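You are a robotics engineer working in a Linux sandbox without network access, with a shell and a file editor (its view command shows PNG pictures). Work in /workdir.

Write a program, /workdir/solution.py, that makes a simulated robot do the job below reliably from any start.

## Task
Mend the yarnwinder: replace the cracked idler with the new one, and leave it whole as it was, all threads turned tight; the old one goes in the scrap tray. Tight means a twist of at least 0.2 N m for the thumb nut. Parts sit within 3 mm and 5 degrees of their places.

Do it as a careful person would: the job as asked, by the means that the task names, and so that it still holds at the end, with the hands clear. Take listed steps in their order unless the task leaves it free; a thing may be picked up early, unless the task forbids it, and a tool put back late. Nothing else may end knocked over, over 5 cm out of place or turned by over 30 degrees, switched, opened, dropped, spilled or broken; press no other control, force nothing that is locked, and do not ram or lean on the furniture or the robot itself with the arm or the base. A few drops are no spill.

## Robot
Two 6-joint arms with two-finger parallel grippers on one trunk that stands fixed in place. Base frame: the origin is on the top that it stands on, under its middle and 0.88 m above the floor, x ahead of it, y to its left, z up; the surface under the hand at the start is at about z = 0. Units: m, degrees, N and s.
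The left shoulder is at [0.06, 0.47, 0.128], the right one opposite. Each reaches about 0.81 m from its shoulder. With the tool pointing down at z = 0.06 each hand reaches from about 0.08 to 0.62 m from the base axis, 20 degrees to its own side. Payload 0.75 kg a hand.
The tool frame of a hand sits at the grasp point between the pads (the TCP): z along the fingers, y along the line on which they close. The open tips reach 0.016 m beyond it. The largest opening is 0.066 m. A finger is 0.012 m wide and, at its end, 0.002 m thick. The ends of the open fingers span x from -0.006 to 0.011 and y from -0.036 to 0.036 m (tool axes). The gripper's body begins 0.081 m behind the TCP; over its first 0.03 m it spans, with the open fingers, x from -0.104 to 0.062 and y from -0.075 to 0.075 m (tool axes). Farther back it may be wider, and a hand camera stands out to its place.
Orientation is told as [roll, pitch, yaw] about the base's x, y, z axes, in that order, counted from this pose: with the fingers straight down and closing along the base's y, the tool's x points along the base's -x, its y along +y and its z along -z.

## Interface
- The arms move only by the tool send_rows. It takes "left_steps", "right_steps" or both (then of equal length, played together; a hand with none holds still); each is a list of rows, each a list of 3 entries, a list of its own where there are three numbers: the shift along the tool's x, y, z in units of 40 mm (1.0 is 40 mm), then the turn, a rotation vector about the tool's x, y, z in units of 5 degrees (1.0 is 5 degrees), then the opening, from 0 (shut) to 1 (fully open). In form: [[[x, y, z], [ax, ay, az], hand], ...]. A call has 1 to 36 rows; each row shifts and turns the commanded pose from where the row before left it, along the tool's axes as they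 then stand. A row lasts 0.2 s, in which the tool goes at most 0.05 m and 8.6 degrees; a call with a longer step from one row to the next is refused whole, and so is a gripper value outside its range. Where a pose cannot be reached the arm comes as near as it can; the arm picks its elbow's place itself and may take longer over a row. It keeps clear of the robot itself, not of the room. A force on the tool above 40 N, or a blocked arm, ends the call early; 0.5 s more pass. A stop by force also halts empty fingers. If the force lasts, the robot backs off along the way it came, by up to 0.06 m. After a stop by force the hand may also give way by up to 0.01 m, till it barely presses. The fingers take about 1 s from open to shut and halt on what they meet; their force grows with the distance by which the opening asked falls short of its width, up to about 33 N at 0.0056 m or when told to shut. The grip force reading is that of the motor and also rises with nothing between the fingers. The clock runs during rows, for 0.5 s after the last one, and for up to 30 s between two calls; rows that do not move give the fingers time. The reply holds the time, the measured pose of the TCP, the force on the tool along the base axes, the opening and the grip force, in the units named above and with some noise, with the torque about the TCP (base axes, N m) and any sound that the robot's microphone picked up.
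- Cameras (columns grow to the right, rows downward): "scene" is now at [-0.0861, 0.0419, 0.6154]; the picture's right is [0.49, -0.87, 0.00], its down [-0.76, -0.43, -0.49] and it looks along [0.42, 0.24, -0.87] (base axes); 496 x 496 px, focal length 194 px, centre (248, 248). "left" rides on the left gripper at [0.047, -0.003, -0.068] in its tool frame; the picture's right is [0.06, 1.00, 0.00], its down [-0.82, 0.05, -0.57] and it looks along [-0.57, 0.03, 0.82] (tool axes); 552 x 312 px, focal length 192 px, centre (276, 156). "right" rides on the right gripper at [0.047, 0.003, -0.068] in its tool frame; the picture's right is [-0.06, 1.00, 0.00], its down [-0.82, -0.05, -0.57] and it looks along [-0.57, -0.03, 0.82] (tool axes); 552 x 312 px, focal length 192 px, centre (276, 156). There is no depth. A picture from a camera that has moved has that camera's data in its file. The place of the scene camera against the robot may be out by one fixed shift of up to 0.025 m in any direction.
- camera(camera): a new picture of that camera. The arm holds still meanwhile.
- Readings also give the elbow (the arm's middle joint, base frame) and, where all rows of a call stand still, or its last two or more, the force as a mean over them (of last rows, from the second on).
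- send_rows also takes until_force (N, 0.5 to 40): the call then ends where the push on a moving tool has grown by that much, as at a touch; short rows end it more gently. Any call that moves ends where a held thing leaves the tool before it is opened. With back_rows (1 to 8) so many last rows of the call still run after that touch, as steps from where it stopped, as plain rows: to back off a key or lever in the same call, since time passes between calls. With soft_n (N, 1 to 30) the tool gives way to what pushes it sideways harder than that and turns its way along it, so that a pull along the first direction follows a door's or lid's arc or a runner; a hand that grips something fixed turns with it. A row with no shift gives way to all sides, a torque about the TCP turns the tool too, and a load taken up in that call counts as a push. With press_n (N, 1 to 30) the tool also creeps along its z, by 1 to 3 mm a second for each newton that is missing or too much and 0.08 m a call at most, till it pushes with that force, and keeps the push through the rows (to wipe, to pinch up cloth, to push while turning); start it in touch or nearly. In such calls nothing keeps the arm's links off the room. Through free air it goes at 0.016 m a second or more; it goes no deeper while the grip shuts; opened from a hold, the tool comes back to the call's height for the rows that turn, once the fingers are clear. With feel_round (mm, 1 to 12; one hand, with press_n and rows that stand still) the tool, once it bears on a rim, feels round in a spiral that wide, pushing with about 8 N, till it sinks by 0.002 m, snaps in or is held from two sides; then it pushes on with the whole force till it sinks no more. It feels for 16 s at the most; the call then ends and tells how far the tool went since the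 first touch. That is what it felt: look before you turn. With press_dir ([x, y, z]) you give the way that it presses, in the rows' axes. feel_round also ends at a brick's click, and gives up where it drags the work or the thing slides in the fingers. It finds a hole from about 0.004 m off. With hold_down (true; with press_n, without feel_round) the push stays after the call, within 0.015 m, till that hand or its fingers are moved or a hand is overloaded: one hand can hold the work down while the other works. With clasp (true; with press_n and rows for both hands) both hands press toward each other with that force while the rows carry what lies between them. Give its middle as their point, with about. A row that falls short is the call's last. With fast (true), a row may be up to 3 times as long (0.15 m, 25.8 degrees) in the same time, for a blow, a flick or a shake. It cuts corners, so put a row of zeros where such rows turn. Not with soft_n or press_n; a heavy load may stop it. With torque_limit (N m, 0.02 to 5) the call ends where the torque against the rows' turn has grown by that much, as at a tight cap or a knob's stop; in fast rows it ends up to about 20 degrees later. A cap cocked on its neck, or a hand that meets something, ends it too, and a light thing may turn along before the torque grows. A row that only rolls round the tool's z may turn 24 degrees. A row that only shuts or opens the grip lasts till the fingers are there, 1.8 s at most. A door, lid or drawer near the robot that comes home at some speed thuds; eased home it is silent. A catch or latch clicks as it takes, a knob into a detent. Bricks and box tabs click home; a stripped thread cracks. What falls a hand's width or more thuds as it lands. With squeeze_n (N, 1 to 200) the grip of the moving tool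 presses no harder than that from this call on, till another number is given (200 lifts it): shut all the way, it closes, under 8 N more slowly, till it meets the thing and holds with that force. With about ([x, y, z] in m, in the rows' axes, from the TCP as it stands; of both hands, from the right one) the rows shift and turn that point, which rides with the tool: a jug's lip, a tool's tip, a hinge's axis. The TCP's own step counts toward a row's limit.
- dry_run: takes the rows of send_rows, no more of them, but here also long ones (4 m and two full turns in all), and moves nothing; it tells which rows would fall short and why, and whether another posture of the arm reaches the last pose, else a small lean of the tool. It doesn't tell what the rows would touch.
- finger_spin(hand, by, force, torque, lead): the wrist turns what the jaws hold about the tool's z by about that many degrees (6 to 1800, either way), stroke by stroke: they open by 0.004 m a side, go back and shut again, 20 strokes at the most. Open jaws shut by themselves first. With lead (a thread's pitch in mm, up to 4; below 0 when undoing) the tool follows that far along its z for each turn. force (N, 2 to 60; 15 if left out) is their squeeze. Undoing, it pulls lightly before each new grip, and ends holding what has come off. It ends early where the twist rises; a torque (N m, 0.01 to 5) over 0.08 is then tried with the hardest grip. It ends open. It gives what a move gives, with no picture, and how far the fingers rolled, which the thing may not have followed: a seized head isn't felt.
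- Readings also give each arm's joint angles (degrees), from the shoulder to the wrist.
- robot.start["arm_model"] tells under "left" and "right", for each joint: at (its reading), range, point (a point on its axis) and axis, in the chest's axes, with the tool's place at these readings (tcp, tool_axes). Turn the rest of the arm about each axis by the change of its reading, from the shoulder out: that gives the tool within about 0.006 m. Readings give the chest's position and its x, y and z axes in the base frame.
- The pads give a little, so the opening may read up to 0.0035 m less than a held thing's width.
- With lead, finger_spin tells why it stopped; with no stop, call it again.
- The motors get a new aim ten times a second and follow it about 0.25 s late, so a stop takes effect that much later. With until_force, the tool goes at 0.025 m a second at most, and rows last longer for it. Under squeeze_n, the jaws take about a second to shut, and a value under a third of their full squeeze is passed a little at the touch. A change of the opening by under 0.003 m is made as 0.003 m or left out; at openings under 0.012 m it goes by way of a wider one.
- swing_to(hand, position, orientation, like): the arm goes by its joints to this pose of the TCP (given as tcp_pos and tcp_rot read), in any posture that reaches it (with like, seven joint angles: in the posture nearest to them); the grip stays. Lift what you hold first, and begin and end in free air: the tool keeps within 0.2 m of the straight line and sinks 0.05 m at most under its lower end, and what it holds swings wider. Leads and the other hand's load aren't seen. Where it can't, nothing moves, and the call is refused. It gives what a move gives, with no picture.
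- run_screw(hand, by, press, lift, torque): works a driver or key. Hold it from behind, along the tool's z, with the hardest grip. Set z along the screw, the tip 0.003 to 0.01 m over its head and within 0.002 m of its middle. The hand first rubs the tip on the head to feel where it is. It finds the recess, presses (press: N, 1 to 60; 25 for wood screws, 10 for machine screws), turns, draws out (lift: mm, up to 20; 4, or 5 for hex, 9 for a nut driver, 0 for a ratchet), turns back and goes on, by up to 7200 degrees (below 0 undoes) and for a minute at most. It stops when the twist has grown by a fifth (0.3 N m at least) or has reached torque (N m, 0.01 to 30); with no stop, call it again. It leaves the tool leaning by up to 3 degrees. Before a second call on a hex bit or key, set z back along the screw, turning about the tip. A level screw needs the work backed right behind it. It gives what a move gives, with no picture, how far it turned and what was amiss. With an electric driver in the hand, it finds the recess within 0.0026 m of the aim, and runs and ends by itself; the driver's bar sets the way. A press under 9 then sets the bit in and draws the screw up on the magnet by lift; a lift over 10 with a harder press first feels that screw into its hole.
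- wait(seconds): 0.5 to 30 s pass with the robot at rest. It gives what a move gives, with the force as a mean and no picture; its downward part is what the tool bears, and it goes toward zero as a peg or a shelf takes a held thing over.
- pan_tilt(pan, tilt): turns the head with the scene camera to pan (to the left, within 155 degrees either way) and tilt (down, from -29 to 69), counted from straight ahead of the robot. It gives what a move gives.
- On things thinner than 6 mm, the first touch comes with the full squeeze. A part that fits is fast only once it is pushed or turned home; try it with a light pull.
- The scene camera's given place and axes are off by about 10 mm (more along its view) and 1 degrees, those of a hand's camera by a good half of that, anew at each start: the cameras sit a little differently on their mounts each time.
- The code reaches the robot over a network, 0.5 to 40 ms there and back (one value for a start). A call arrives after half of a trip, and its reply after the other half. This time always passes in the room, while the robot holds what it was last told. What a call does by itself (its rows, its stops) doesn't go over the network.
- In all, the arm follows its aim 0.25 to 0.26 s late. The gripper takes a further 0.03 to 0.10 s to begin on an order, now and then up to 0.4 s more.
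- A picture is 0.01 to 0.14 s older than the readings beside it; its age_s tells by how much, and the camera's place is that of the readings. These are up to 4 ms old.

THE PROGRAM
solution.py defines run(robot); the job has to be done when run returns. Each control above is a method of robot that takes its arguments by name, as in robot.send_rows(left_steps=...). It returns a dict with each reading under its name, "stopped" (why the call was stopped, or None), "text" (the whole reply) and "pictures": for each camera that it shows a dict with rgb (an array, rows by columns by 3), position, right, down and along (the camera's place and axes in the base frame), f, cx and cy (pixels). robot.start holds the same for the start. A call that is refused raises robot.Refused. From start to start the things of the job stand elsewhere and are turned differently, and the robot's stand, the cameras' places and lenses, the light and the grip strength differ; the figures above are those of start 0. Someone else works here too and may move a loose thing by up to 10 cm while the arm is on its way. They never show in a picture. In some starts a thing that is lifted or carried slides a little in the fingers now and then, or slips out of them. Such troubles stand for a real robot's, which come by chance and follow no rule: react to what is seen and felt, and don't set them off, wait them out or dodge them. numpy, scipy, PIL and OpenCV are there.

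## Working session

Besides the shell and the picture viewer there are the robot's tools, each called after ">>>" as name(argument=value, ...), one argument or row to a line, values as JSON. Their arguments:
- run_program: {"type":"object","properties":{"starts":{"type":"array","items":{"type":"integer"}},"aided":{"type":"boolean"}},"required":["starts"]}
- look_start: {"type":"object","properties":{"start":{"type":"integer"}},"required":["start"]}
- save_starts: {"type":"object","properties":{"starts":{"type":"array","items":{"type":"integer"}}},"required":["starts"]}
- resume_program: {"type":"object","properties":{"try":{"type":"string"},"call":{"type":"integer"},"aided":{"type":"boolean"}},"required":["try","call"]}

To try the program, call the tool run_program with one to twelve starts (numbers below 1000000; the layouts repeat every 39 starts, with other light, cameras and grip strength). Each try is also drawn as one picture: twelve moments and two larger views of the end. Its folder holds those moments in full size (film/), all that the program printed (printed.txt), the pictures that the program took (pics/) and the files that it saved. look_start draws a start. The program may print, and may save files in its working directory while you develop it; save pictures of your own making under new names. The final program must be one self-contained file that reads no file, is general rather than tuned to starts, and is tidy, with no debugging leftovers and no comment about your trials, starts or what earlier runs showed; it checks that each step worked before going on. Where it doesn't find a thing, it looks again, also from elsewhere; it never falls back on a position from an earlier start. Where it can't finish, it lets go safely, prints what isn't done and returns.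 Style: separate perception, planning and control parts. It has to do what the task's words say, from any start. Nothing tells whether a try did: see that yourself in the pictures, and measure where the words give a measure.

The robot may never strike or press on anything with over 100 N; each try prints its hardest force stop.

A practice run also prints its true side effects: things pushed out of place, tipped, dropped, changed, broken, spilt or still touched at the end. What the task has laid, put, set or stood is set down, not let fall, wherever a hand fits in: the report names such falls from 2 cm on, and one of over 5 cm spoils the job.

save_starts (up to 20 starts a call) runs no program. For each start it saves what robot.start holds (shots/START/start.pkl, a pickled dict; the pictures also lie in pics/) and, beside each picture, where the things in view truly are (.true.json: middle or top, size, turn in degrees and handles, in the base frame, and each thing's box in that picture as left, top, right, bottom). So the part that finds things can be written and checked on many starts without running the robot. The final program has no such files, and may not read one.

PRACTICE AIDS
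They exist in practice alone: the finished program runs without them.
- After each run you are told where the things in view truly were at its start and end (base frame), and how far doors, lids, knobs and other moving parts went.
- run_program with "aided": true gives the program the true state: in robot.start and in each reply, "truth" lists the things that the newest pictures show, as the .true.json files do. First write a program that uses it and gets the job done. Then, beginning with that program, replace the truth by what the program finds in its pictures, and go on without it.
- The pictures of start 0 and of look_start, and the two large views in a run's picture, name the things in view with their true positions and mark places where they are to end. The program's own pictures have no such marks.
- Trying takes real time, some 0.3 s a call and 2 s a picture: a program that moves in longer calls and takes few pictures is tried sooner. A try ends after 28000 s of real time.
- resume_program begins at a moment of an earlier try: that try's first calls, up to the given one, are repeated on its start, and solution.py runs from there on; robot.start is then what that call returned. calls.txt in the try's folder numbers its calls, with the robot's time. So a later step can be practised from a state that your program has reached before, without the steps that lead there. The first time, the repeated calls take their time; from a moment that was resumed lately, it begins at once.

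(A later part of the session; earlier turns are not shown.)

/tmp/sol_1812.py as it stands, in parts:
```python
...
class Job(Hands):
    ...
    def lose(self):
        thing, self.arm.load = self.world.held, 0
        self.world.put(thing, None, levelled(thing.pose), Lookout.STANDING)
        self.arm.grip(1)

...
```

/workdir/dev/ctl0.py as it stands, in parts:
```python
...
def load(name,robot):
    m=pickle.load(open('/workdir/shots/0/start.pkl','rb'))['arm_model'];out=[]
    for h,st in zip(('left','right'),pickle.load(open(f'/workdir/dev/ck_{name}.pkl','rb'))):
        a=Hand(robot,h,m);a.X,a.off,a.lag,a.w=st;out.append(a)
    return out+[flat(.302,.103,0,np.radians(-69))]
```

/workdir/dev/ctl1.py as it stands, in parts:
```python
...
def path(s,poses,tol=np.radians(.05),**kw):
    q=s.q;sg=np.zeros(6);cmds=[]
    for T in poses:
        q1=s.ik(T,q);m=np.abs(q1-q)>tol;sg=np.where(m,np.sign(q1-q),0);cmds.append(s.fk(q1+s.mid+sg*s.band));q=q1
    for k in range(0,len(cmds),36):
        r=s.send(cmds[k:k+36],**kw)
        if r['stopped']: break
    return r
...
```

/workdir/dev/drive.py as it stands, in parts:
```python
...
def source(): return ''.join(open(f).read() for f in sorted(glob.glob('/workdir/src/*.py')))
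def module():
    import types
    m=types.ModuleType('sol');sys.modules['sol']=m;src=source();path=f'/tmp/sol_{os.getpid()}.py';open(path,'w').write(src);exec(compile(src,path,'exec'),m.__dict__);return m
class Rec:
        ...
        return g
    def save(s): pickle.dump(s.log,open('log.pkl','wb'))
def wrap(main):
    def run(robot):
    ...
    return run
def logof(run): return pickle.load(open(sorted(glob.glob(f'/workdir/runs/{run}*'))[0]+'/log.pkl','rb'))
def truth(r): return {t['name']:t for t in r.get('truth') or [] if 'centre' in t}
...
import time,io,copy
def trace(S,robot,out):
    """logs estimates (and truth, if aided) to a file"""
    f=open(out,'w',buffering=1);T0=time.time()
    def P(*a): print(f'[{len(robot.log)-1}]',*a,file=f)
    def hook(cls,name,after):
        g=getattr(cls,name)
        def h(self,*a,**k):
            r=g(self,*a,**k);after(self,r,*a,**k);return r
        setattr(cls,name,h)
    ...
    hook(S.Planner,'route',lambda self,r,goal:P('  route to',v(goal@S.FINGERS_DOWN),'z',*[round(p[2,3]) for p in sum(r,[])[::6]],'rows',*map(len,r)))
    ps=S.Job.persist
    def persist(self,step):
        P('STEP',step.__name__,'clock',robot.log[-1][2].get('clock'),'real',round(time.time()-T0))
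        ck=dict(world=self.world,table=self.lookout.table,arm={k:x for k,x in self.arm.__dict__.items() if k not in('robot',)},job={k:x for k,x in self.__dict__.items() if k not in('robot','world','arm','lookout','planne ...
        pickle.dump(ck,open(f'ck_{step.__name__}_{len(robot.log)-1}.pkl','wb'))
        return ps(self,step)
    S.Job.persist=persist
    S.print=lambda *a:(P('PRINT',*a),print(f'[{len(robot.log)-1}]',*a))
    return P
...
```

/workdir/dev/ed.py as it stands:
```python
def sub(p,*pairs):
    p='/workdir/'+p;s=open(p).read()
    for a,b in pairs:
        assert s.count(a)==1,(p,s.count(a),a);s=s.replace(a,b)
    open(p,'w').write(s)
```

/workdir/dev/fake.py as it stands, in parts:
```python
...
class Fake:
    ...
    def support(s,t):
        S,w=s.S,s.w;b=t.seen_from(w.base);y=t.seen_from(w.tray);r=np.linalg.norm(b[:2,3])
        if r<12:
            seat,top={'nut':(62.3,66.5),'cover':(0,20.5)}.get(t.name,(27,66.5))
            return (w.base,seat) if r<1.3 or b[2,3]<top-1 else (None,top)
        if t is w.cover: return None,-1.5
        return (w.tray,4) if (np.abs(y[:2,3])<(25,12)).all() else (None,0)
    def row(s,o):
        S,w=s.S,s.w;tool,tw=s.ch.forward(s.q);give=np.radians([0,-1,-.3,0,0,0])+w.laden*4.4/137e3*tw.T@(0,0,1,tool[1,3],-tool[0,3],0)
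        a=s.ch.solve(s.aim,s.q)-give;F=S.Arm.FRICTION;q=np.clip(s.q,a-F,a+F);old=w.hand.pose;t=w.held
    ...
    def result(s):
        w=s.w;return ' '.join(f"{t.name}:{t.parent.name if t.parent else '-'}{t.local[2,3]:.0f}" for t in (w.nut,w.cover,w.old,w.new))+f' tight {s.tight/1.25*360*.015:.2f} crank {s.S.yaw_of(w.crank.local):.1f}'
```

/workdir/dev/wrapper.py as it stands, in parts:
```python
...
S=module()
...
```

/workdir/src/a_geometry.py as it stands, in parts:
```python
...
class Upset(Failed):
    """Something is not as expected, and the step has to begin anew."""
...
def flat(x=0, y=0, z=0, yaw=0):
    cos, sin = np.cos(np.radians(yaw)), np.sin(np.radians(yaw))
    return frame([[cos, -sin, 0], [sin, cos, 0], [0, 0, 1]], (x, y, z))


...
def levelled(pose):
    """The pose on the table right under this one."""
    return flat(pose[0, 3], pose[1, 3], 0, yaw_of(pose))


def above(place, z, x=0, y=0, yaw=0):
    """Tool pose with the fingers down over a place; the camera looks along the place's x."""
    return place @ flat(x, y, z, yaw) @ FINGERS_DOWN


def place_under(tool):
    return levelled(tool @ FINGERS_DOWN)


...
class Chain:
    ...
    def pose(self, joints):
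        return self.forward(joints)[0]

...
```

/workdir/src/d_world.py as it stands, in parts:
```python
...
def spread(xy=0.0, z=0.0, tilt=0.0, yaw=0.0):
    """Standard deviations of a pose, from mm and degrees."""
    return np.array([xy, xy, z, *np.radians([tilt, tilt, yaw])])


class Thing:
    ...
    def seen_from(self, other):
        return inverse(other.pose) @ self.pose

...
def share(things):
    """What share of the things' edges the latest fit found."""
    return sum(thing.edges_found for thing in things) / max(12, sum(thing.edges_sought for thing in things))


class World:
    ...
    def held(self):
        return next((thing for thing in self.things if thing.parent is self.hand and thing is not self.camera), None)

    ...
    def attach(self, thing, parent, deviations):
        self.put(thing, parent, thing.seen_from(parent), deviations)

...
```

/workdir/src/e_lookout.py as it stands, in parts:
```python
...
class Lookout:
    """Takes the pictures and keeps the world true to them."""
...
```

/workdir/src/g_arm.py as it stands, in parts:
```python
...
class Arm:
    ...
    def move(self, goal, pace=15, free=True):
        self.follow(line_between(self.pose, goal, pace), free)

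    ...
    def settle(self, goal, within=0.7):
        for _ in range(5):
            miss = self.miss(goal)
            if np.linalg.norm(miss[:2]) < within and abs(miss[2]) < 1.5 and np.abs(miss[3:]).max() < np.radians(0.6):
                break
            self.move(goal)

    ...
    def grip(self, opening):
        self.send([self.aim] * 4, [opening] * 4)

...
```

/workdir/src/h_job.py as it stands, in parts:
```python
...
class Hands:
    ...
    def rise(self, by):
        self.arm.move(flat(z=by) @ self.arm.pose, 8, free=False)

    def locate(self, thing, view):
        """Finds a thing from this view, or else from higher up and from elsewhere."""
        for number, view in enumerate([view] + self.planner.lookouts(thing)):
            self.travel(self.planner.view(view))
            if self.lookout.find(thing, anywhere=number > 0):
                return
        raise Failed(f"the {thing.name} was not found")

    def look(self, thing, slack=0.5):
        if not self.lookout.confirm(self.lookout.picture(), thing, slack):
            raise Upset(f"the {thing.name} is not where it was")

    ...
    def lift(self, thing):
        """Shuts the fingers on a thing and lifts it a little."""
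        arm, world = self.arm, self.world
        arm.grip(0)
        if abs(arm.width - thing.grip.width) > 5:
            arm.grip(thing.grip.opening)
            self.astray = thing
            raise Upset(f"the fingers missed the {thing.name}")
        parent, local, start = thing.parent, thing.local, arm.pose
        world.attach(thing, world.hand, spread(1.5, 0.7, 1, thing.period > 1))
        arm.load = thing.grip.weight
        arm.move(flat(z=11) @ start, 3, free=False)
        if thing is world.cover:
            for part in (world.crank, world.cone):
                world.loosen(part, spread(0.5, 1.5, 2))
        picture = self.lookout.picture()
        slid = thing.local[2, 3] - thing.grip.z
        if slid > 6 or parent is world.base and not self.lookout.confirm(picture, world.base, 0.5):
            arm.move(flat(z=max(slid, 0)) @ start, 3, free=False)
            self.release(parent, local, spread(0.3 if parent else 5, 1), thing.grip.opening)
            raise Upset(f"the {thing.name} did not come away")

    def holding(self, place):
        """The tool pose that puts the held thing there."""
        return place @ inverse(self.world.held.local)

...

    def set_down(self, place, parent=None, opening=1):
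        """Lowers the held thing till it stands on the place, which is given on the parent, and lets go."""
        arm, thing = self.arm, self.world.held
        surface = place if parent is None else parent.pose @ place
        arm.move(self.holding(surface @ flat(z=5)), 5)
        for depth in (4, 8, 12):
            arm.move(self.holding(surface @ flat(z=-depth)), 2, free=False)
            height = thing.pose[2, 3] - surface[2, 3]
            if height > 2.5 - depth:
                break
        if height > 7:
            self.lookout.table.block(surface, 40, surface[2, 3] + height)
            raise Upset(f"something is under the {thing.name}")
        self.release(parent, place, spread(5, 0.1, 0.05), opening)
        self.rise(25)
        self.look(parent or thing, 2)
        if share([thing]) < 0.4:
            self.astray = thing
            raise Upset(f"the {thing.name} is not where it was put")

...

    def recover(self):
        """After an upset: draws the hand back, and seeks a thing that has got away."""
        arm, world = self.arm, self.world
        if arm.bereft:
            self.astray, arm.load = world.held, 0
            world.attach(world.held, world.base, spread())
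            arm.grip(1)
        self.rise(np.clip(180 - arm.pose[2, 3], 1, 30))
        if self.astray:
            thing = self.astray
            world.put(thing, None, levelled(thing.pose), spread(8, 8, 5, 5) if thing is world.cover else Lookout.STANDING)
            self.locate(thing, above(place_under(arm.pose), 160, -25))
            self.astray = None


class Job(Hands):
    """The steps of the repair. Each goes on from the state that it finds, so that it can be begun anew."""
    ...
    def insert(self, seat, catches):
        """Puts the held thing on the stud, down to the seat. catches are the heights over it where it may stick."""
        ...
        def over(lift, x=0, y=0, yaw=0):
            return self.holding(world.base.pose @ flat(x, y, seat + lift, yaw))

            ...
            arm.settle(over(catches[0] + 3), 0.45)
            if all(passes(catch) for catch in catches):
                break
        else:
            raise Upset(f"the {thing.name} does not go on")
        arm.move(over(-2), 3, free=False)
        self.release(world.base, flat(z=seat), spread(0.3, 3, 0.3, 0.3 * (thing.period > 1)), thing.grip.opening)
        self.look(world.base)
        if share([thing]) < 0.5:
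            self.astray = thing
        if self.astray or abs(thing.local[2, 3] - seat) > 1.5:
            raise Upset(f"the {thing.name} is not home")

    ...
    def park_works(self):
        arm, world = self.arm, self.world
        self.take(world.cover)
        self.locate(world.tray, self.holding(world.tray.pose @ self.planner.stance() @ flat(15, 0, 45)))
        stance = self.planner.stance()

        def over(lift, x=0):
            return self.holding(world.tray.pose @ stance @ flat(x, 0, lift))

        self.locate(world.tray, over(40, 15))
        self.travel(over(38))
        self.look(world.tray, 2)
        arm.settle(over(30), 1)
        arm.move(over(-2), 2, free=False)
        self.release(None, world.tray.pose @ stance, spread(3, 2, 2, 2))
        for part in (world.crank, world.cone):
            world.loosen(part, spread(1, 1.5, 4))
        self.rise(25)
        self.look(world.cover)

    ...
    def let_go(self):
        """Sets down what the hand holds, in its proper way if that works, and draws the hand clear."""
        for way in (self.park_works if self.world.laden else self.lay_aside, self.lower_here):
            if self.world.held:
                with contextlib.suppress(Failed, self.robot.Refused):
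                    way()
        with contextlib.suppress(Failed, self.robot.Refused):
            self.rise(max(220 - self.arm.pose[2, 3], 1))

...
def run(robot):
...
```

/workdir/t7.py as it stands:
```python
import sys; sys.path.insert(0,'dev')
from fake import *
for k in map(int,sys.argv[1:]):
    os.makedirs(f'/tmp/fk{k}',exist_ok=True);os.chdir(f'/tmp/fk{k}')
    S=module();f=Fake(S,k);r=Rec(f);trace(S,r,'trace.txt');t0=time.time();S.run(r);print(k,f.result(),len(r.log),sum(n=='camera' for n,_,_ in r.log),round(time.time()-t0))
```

```bash
cd /workdir; python3 - <<'E'
import sys; sys.path.insert(0,'dev')
from ed import sub
sub('src/h_job.py',
('''            self.astray = thing
            raise Upset(f"the fingers missed''','''            self.lose(thing)
            raise Upset(f"the fingers missed'''),
('''            self.astray = thing
            raise Upset(f"the {thing.name} is not where it was put")''','''            self.lose(thing)
            raise Upset(f"the {thing.name} is not where it was put")'''),
('''        if share([thing]) < 0.5:
            self.astray = thing
''','''        if share([thing]) < 0.5:
            self.lose(thing)
'''),
('''    def recover(self):
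        """After an upset: draws the hand back, and seeks a thing that has got away."""
        arm, world = self.arm, self.world
        if arm.bereft:
            self.astray, arm.load = world.held, 0
            world.attach(world.held, world.base, spread())
            arm.grip(1)
        self.rise(np.clip(180 - arm.pose[2, 3], 1, 30))
        if self.astray:
            thing = self.astray
            world.put(thing, None, levelled(thing.pose), spread(8, 8, 5, 5) if thing is world.cover else Lookout.STANDING)
            self.locate(thing, above(place_under(arm.pose), 160, -25))
            self.astray = None
''','''    def lose(self, thing):
        self.astray, self.arm.load = thing, 0
        self.world.put(thing, None, levelled(thing.pose), Lookout.LEANING if thing is self.world.cover else Lookout.STANDING)

    def recover(self):
        """After an upset: draws the hand back, and seeks a thing that has got away."""
        arm = self.arm
        if arm.bereft:
            self.lose(self.world.held)
            arm.grip(1)
        self.rise(np.clip(180 - arm.pose[2, 3], 1, 30))
        if self.astray:
            self.locate(self.astray, above(place_under(arm.pose), 160, -45))
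            self.astray = None
'''),
('''        for way in (self.park_works if self.world.laden else self.lay_aside, self.lower_here):
            if self.world.held:''','''        for way in (self.park_works if self.world.laden else self.lay_aside, self.lower_here):
            if self.world.held and not self.arm.bereft:'''))
sub('dev/drive.py',("    def save(s): pickle.dump(s.log,open('log.pkl','wb'))","""    def save(s):
        for k in range(0,len(s.log),120): pickle.dump(s.log[k:k+120],open('log.pkl' if k==0 else f'log_{k:04d}.pkl','wb'))"""),
("def logof(run): return pickle.load(open(sorted(glob.glob(f'/workdir/runs/{run}*'))[0]+'/log.pkl','rb'))",
"def logof(run): return sum([pickle.load(open(f,'rb')) for f in sorted(glob.glob(sorted(glob.glob(f'/workdir/runs/{run}*'))[0]+'/log*.pkl'))],[])"),
("'real',round(time.time()-T0))\n","'real',round(time.time()-T0),tsum(robot))\n"),
("def trace(S,robot,out):","""def tsum(robot):
    t={}
    for n,a,r in robot.log[-3:]: t.update(truth(r))
    return ' '.join(f"{k.split()[0][:3]}{k.split()[-1][:3]}{(1000*np.array(x['centre'])).round().astype(int).tolist()}y{x['yaw']:.0f}t{x['tilt']}".replace(', ',',') for k,x in t.items() if k in('yarnwinder base','new idler','wheel cover','thumb nut','winder crank','winding cone','cracked idler','scrap tray'))
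def fumble(S,robot,P,rng,chance):
    \"\"\"practice only: opens the fingers in mid-carry, to exercise the recovery\"\"\"
    send=S.Arm.send;st=dict(held=None,left=None,done=set(),step=None)
    ps=S.Job.persist
    def persist(self,step): st['step']=step.__name__;return ps(self,step)
    S.Job.persist=persist
    def h(self,aims,openings=None):
        t=self.world.held
        if t is not st['held']:
            st['held']=t;st['left']=None
            if t and st['step'] not in st['done'] and rng.random()<chance.get(st['step'],0):
                st['left']=int(rng.integers(3,8) if t.name=='cover' else rng.integers(3,10) if rng.random()<.55 else rng.integers(10,28))
            if t: st['done'].add(st['step'])
        if st['left'] is None or openings: return send(self,aims,openings)
        if len(aims)<=st['left']: st['left']-=len(aims);return send(self,aims)
        n=st['left'];st['left']=None;aims=list(aims[:n+2]);o=min(1,(t.grip.width+12)/66)
        send(self,aims+[aims[-1]]*2,[0]*n+[o]*(len(aims)-n+2));where=t.pose[:3,3].round(),t.seen_from(self.world.base)[:3,3].round()
        try: send(self,[aims[-1]]*5,[0]*5)
        finally: P('FUMBLE',t.name,*where,tsum(robot))
    S.Arm.send=h
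def trace(S,robot,out):"""),
("S.print=lambda *a:(P('PRINT',*a),","S.print=lambda *a:(P('PRINT',*a,tsum(robot)),"))
E
python3 - <<'E'
import sys; sys.path.insert(0,'/workdir/dev')
from drive import *
L=logof('033_start11');print({k for n,a,r in L for k in truth(r)})
import json;print([t['name'] for t in json.load(open('/workdir/shots/0/pics/000_scene.true.json'))['things']])
L=logof('031_start14');print({k for n,a,r in L for k in truth(r)})
E
cd /workdir; OMP_NUM_THREADS=1 python3 t7.py 0 & cd /workdir; OMP_NUM_THREADS=1 python3 t7.py 2; wait; grep -A3 -E "look tray" /tmp/fk0/trace.txt | grep "look tray" | cut -c1-150
```

```text
{'carded fat quarter', 'winding cone', 'winder crank', 'scrap tray', 'thumb nut', 'rolled tape measure', 'drive wheel', 'weaving frame base', 'wheel cover', 'stapler', 'stapler arm', 'kitchen scale', 'yarnwinder base', 'kitchen scale tare button', 'paste pot', 'ink pad', 'mount board card', 'yarnwinder leaflet', 'bag sealer plug', 'cracked idler', 'new idler', 'button blank'}
['yarnwinder base', 'drive wheel', 'new idler', 'wheel cover', 'thumb nut', 'winder crank', 'winding cone', 'cracked idler', 'scrap tray', 'scrap tray', 'bag sealer plug', 'stapler arm', 'paste pot', 'stapler', 'mount board card', 'kitchen scale tare button']
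{'carded fat quarter', 'bag sealer cord', 'winding cone', 'winder crank', 'scrap tray', 'thumb nut', 'rolled tape measure', 'drive wheel', 'weaving frame base', 'wheel cover', 'stapler', 'stapler arm', 'kitchen scale', 'yarnwinder base', 'kitchen scale tare button', 'spindle wheel', 'paste pot', 'mount board card', 'yarnwinder leaflet', 'bag sealer plug', 'cracked idler', 'new idler', 'button blank'}
[105] Beginning anew, because the tray is not where it was.
[113] Beginning anew, because the tray is not where it was.
[121] Beginning anew, because the tray is not where it was.
[129] Beginning anew, because the tray is not where it was.
[137] Beginning anew, because the tray is not where it was.
[145] Beginning anew, because the tray is not where it was.
[145] Stopped, because it went wrong again and again. Not done: park works, remove old idler, fit new idler, refit works, set crank, refit nut, scrap old idler, set crank
0 nut:-0 cover:--2 old idler:base27 new idler:-0 tight 0.00 crank 0.0 161 44 52
[343] The nut is tight at a reading of 0.46 N m.
[372] The yarnwinder is mended.
2 nut:base55 cover:base0 old idler:tray4 new idler:base27 tight 0.34 crank 0.0 374 75 71
[12]   look tray OK tra50/50 han163/164 ag [0.91] d [ 5.3 20.  -0.1  9.1] tcp [  16.7   -3.8  268.3 -148.5    0.5]
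[101]   look tray OK tra40/40 han159/164 ag [0.88] d [-1.5  0.1  0.9  0.3] tcp [ -48.8   89.8  111.2 -159.8    0.1]
[103]   look tray OK tra36/37 han159/164 ag [0.89] d [-0.   0.1  0.1 -0.1] tcp [ -49.7   87.2  112.  -159.5    0.1]
[105]   look tray NO tra3/3 han159/164 ag [] d [0. 0. 0. 0.] tcp [  -4.2    8.5   97.8 -159.5    0.1]
[109]   look tray OK tra41/41 han159/164 ag [0.9] d [-0. -0. -0.  0.] tcp [ -50.5   89.8  112.1 -159.5    0.1]
[111]   look tray OK tra37/37 han159/164 ag [0.9] d [ 0.   0.1  0.1 -0. ] tcp [ -49.8   87.3  112.1 -159.5    0.1]
[113]   look tray NO tra3/3 han159/164 ag [] d [0. 0. 0. 0.] tcp [  -4.2    8.4   97.9 -159.5    0.2]
[117]   look tray OK tra40/41 han159/164 ag [0.9] d [-0.1  0.1  0.1 -0.1] tcp [ -50.8   89.6  112.1 -159.4    0.2]
[119]   look tray OK tra37/37 han159/164 ag [0.89] d [ 0.  0.  0. -0.] tcp [ -49.7   87.3  112.1 -159.5    0.2]
[121]   look tray NO tra3/3 han159/164 ag [] d [0. 0. 0. 0.] tcp [  -4.2    8.4   97.9 -159.5    0.2]
[125]   look tray OK tra41/41 han159/164 ag [0.89] d [ 0.   0.1  0.1 -0.2] tcp [ -50.9   89.5  112.1 -159.4    0.2]
[127]   look tray OK tra37/37 han159/164 ag [0.9] d [-0.1 -0.1  0.   0.2] tcp [ -49.4   87.6  112.1 -159.7    0.2]
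[129]   look tray NO tra3/3 han159/164 ag [] d [0. 0. 0. 0.] tcp [  -4.2    8.4   97.9 -159.5    0.3]
[133]   look tray OK tra41/41 han159/164 ag [0.89] d [ 0.1  0.1  0.  -0.2] tcp [ -51.    89.5  112.1 -159.3    0.3]
[135]   look tray OK tra37/37 han159/164 ag [0.89] d [-0.  -0.  -0.   0.1] tcp [ -49.5   87.5  112.4 -159.6    0.2]
[137]   look tray NO tra3/3 han159/164 ag [] d [0. 0. 0. 0.] tcp [  -4.2    8.4   97.9 -159.5    0.3]
[141]   look tray OK tra41/41 han159/164 ag [0.89] d [ 0.  0.  0. -0.] tcp [ -50.6   89.7  112.1 -159.5    0.3]
[143]   look tray OK tra37/37 han159/164 ag [0.9] d [-0.1 -0.   0.   0. ] tcp [ -49.6   87.4  112.1 -159.6    0.3]
[145]   look tray NO tra3/3 han159/164 ag [] d [0. 0. 0. 0.] tcp [  -4.2    8.4   97.9 -159.5    0.3]
[147]   look tray OK tra35/35 han159/164 ag [0.9] d [ 1.4 -0.4 -0.3  0.1] tcp [  12.7  -83.1  104.8 -159.6    0.3]
[149]   look tray OK tra34/35 han159/164 ag [0.91] d [-0.  0. -0.  0.] tcp [  13.2  -81.1   99.8 -159.5    0.3]
[151]   look tray NO tra3/3 han159/164 ag [] d [0. 0. 0. 0.] tcp [  -4.2    8.4   97.9 -159.5    0.3]
```

```bash
cd /workdir; for d in runs/033_start{0,3,4,6,7,8,10,12,13,15} runs/031_start{0,1,5,9,14,18,22,27,31,33,36}; do echo -n "$(basename $d) "; awk '/STEP park_works/,/STEP remove_old/' $d/trace.txt | grep -B1 -A3 "push miss" | tail -5 | grep -E "push miss|look cover" | sed -E 's/ag .* d / /' | cut -c7-120 | tr '\n' '|'; echo; done
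```

```text
033_start0   push miss [-1.2  1.3 -2.4] held z -1.0|  push miss [ 1.5 -0.4 -0.4] held z |  look cover OK cov111/119 cra25/25 con25/44 han155/164  [ 2.2  1.4  0.2 -0.1] tcp [-15.2   0.2  85.9   0.1   0.3]|
033_start3   push miss [-1.3  0.6 -2.8] held z -0.7|  push miss [ 0.9 -1.   2. ] held z |  look cover OK cov119/120 cra25/25 con27/42 han153/163  [ 1.6  1.2  0.7 -0. ] tcp [-13.6  -1.2  83.4   0.    1. ]|
033_start4   push miss [ 1.6  1.3 -2.2] held z -1.3|  push miss [ 0.1 -0.4  2. ] held z |  look cover OK cov119/120 cra23/23 con30/41 han155/155  [-1.1  0.4  0.2  0.4] tcp [-13.8  -0.9  83.3  -1.    0.9]|
033_start6   push miss [-1.8  0.6 -2.2] held z -1.3|  push miss [ 1.1 -1.8  2.2] held z |  look cover OK cov121/126 cra36/36 con30/43 han164/165  [ 2.1  0.6 -0.2 -0.2] tcp [-13.3  -0.9  85.3   0.1   1.5]|
033_start7   push miss [-0.2  1.  -2.6] held z -0.9|  push miss [ 0.9 -1.4  1.2] held z |  look cover OK cov122/125 cra26/26 con27/41 han161/164  [ 0.9  1.4  1.3 -0. ] tcp [-14.   -1.4  82.9  -0.3   0.6]|
033_start8   push miss [-1.9  1.3 -3.1] held z -0.4|  push miss [-0.8 -0.2 -1.2] held z |  look cover OK cov115/115 cra23/23 con39/44 han157/158  [ 2.4  1.   1.1 -0.4] tcp [-11.8   1.3  88.   -0.1   1.3]|
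033_start10   push miss [-0.1 -1.6 -3.7] held z 0.2|  push miss [-0.3  0.8 -0.9] held z |  look cover OK cov121/121 cra23/23 con33/43 han128/167  [-0.  -0.7  2.  -0. ] tcp [-12.    1.4  86.3   0.1   0.8]|
033_start12   push miss [ 0.7  0.1 -2.6] held z -1.0|  push miss [-1.2 -1.4  2.4] held z |  look cover OK cov114/118 cra24/24 con28/37 han157/159  [-0.6  0.7  0.8  0.1] tcp [-11.5  -1.3  83.4   0.2   0.2]|
033_start13   push miss [-1.1  1.  -3.3] held z -0.1|  push miss [1.4 1.2 2.1] held z |  look cover OK cov101/119 cra18/18 con17/43 han149/162  [1.8 1.3 2.2 0.2] tcp [-13.    1.6  84.   -0.2   1. ] cra|
033_start15   push miss [-0.6  1.8 -1.5] held z -2.0|  push miss [ 0.5 -0.1  2.7] held z |  look cover OK cov114/117 cra22/22 con30/37 han154/159  [-0.   1.3  0.1  0.2] tcp [-11.5  -1.3  84.1  -0.2   1.3]|
031_start0   push miss [ 0.  -0.4 -1.7] held z -1.8|  push miss [ 1.9 -1.1  0.7] held z |  look cover OK cov112/120 cra48/48 con25/44 han155/164  [ 1.2 -0.5  0.4 -0.1] tcp [-16.3  -1.4  84.3   0.3   0.5]|
031_start1   push miss [-0.2  0.6 -2. ] held z -1.5|  push miss [-0.6  1.9  2.3] held z |  look cover OK cov122/125 cra15/15 con21/42 han129/151  [0.3 0.9 0.3 0.1] tcp [-12.6   3.   81.7  -0.2   0.4] cra|
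031_start5   push miss [-0.2  1.6 -2.9] held z -0.6|  push miss [-0.7  0.4  0.4] held z |  look cover OK cov119/120 cra25/25 con34/43 han164/164  [ 1.3  1.6  0.9 -0.4] tcp [-14.5   1.4  84.7   0.1   1.3]|
031_start9   push miss [ 0.4  1.6 -2.7] held z -0.7|  push miss [ 0.6 -1.1  3.6] held z |  look cover OK cov123/125 cra18/18 con28/41 han159/161  [0.4 2.  0.1 0.2] tcp [-14.8  -0.8  84.8  -0.2   0.2] cra|
031_start14   push miss [-2.   2.  -1.2] held z -2.2|  push miss [0.1 0.2 5.4] held z |  look cover OK cov118/121 cra22/22 con26/38 han157/163  [ 1.9  2.6 -0.7 -0. ] tcp [-14.    0.6  81.   -0.1   0.8]|
031_start18   push miss [ 0.3  0.1 -2.1] held z -1.4|  push miss [ 1.5 -3.   2.7] held z |  look cover OK cov113/116 cra17/17 con32/37 han143/151  [-0.1 -0.1  0.1  0.5] tcp [-15.3  -4.4  83.6  -0.1   0.4]|
031_start22   push miss [ 0.3  1.4 -1.7] held z -1.8|  push miss [ 0.4 -0.2  2.3] held z |  look cover OK cov116/118 cra15/16 con38/43 han139/150  [-0.3  0.4 -0.7  0.2] tcp [-15.   -0.9  84.    0.    0.8]|
031_start27   push miss [-0.7  0.4 -2.8] held z -0.7|  push miss [ 0.3 -1.9  2.9] held z |  look cover OK cov110/112 cra11/15 con36/43 han158/158  [0.5 0.1 0.5 0.1] tcp [-13.1  -3.   84.3   0.    0.6] cra|
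031_start31   push miss [-1.1  1.6 -2. ] held z -1.5|  push miss [ 1.2 -0.4  2.8] held z |  look cover OK cov125/128 cra23/23 con26/40 han152/158  [ 1.   2.  -0.6 -0.1] tcp [-14.6  -0.1  82.8  -0.1   0.8]|
031_start33   push miss [-0.6 -0.8 -2.4] held z -1.1|  push miss [-0.1  0.3 -0.3] held z |  look cover OK cov105/120 cra20/20 con15/45 han146/167  [0.1 0.3 0.5 0.6] tcp [-13.4   0.4  85.9  -0.4   0.8] cra|
031_start36   push miss [-0.2  1.  -2.2] held z -1.2|  push miss [-0.2  0.2  3.8] held z |  look cover OK cov116/119 cra23/24 con31/37 han151/154  [ 1.5 -0.2  0.9 -0.1] tcp [-13.5  -0.4  84.3  -0.1   0.5]|
```

```bash
cd /workdir; python3 - <<'E'
import sys; sys.path.insert(0,'dev')
from ed import sub
sub('src/h_job.py',
('''    def set_down(self, place, parent=None, opening=1):
        """Lowers the held thing till it stands on the place, which is given on the parent, and lets go."""
        arm, thing = self.arm, self.world.held
        surface = place if parent is None else parent.pose @ place
        arm.move(self.holding(surface @ flat(z=5)), 5)
        for depth in (4, 8, 12):
            arm.move(self.holding(surface @ flat(z=-depth)), 2, free=False)
            height = thing.pose[2, 3] - surface[2, 3]
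            if height > 2.5 - depth:
                break
        if height > 7:
''','''    def lower(self, place):
        """Lowers the held thing onto a place till it is borne. Gives its height over the place."""
        for depth in (3, 7, 11):
            self.arm.move(self.holding(place @ flat(z=-depth)), 2, free=False)
            height = self.world.held.pose[2, 3] - place[2, 3]
            if height > 2 - depth:
                break
        return height

    def set_down(self, place, parent=None, opening=1):
        """Stands the held thing on the place, which is given on the parent, and lets go."""
        thing, surface = self.world.held, place if parent is None else parent.pose @ place
        self.arm.move(self.holding(surface @ flat(z=5)), 5)
        height = self.lower(surface)
        if height > 7:
'''),
('''        self.look(world.tray, 2)
        arm.settle(over(30), 1)
        arm.move(over(-2), 2, free=False)
''','''        arm.settle(over(30), 1)
        if abs(self.lower(world.tray.pose @ stance)) > 4.5:
            raise Upset("the works do not come to stand on the tray")
'''))
E
cat > t18.py <<'E'
import sys; sys.path.insert(0,'dev')
from fake import *
for k in map(int,sys.argv[1:]):
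    os.makedirs(f'/tmp/fk{k}',exist_ok=True);os.chdir(f'/tmp/fk{k}')
    S=module();f=Fake(S,k);r=Rec(f);P=trace(S,r,'trace.txt');fumble(S,r,P,np.random.default_rng(k),dict(remove_nut=.7,remove_old_idler=.6,fit_new_idler=.6,refit_nut=.6,scrap_old_idler=.5,park_works=.3,refit_works=.3));t0=time.time();S.run(r);print(k,f.result(),len(r.log),sum(n=='camera' for n,_,_ in r.log),round(time.time()-t0))
E
python3 - <<'E'
import sys; sys.path.insert(0,'/workdir/dev')
from ed import sub
sub('dev/fake.py',("""        if t is w.cover: return None,-1.5
""","""        if t is w.cover: return None,-1.5
        if w.cover.parent is w.base and -100<b[0,3]<90 and abs(b[1,3])<26: return None,55
        if -108<b[0,3]<130 and abs(b[1,3])<47: return None,24
"""))
E
OMP_NUM_THREADS=1 python3 t18.py 0 1 > /tmp/o1 2>&1 & OMP_NUM_THREADS=1 python3 t18.py 2 3 >/tmp/o2 2>&1; wait; cat /tmp/o1 /tmp/o2 | cut -c1-200
```

```text
   FAKE: fall nut 32.5
[78] Beginning anew, because the nut slipped out of the fingers.
   FAKE: fall cover 10.9
[125] Beginning anew, because the cover slipped out of the fingers.
[384] The nut is tight at a reading of 0.46 N m.
[413] The yarnwinder is mended.
0 nut:base55 cover:base0 old idler:tray4 new idler:base27 tight 0.34 crank 0.0 415 84 79
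   FAKE: fall nut 89.4
[70] Beginning anew, because the nut slipped out of the fingers.
   FAKE: fall old idler 22.9
[147] Beginning anew, because the old idler slipped out of the fingers.
   FAKE: fall nut 49.1
[254] Beginning anew, because the nut slipped out of the fingers.
[395] The nut is tight at a reading of 0.47 N m.
[425] The yarnwinder is mended.
1 nut:base55 cover:base0 old idler:tray4 new idler:base27 tight 0.35 crank 0.0 427 89 71
   FAKE: fall nut 35.0
[77] Beginning anew, because the nut slipped out of the fingers.
   FAKE: fall cover 53.2
[126] Beginning anew, because the cover slipped out of the fingers.
   FAKE: fall cover 34.2
[222] Beginning anew, because the cover slipped out of the fingers.
   FAKE: fall nut 59.4
[278] Beginning anew, because the nut slipped out of the fingers.
[419] The nut is tight at a reading of 0.48 N m.
[448] The yarnwinder is mended.
2 nut:base55 cover:base0 old idler:tray4 new idler:base27 tight 0.36 crank 0.0 450 95 86
   FAKE: fall nut 24.1
[71] Beginning anew, because the nut slipped out of the fingers.
   FAKE: fall old idler 56.9
[149] Beginning anew, because the old idler slipped out of the fingers.
   FAKE: fall new idler 14.3
[192] Beginning anew, because the new idler slipped out of the fingers.
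   FAKE: fall cover 34.5
[241] Beginning anew, because the cover slipped out of the fingers.
   FAKE: fall nut 15.0
[297] Beginning anew, because the nut slipped out of the fingers.
[438] The nut is tight at a reading of 0.46 N m.
[467] The yarnwinder is mended.
3 nut:base55 cover:base0 old idler:tray4 new idler:base27 tight 0.34 crank 0.0 469 99 72
```

```bash
cd /workdir; cat > solution.py <<'E'
import sys; sys.path.insert(0,'/workdir/dev')
from drive import *
S=module()
@wrap
def run(robot):
    open('src.py','w').write(source());P=trace(S,robot,'trace.txt')
    rng=np.random.default_rng(int(robot.start['pictures']['scene']['rgb'].sum()))
    fumble(S,robot,P,rng,dict(remove_nut=.6,remove_old_idler=.5,fit_new_idler=.5,refit_nut=.5,scrap_old_idler=.5,park_works=.2,refit_works=.2))
    S.run(robot)
E
cp solution.py dev/wrapper_fumble.py
```

```text
(no output)
```

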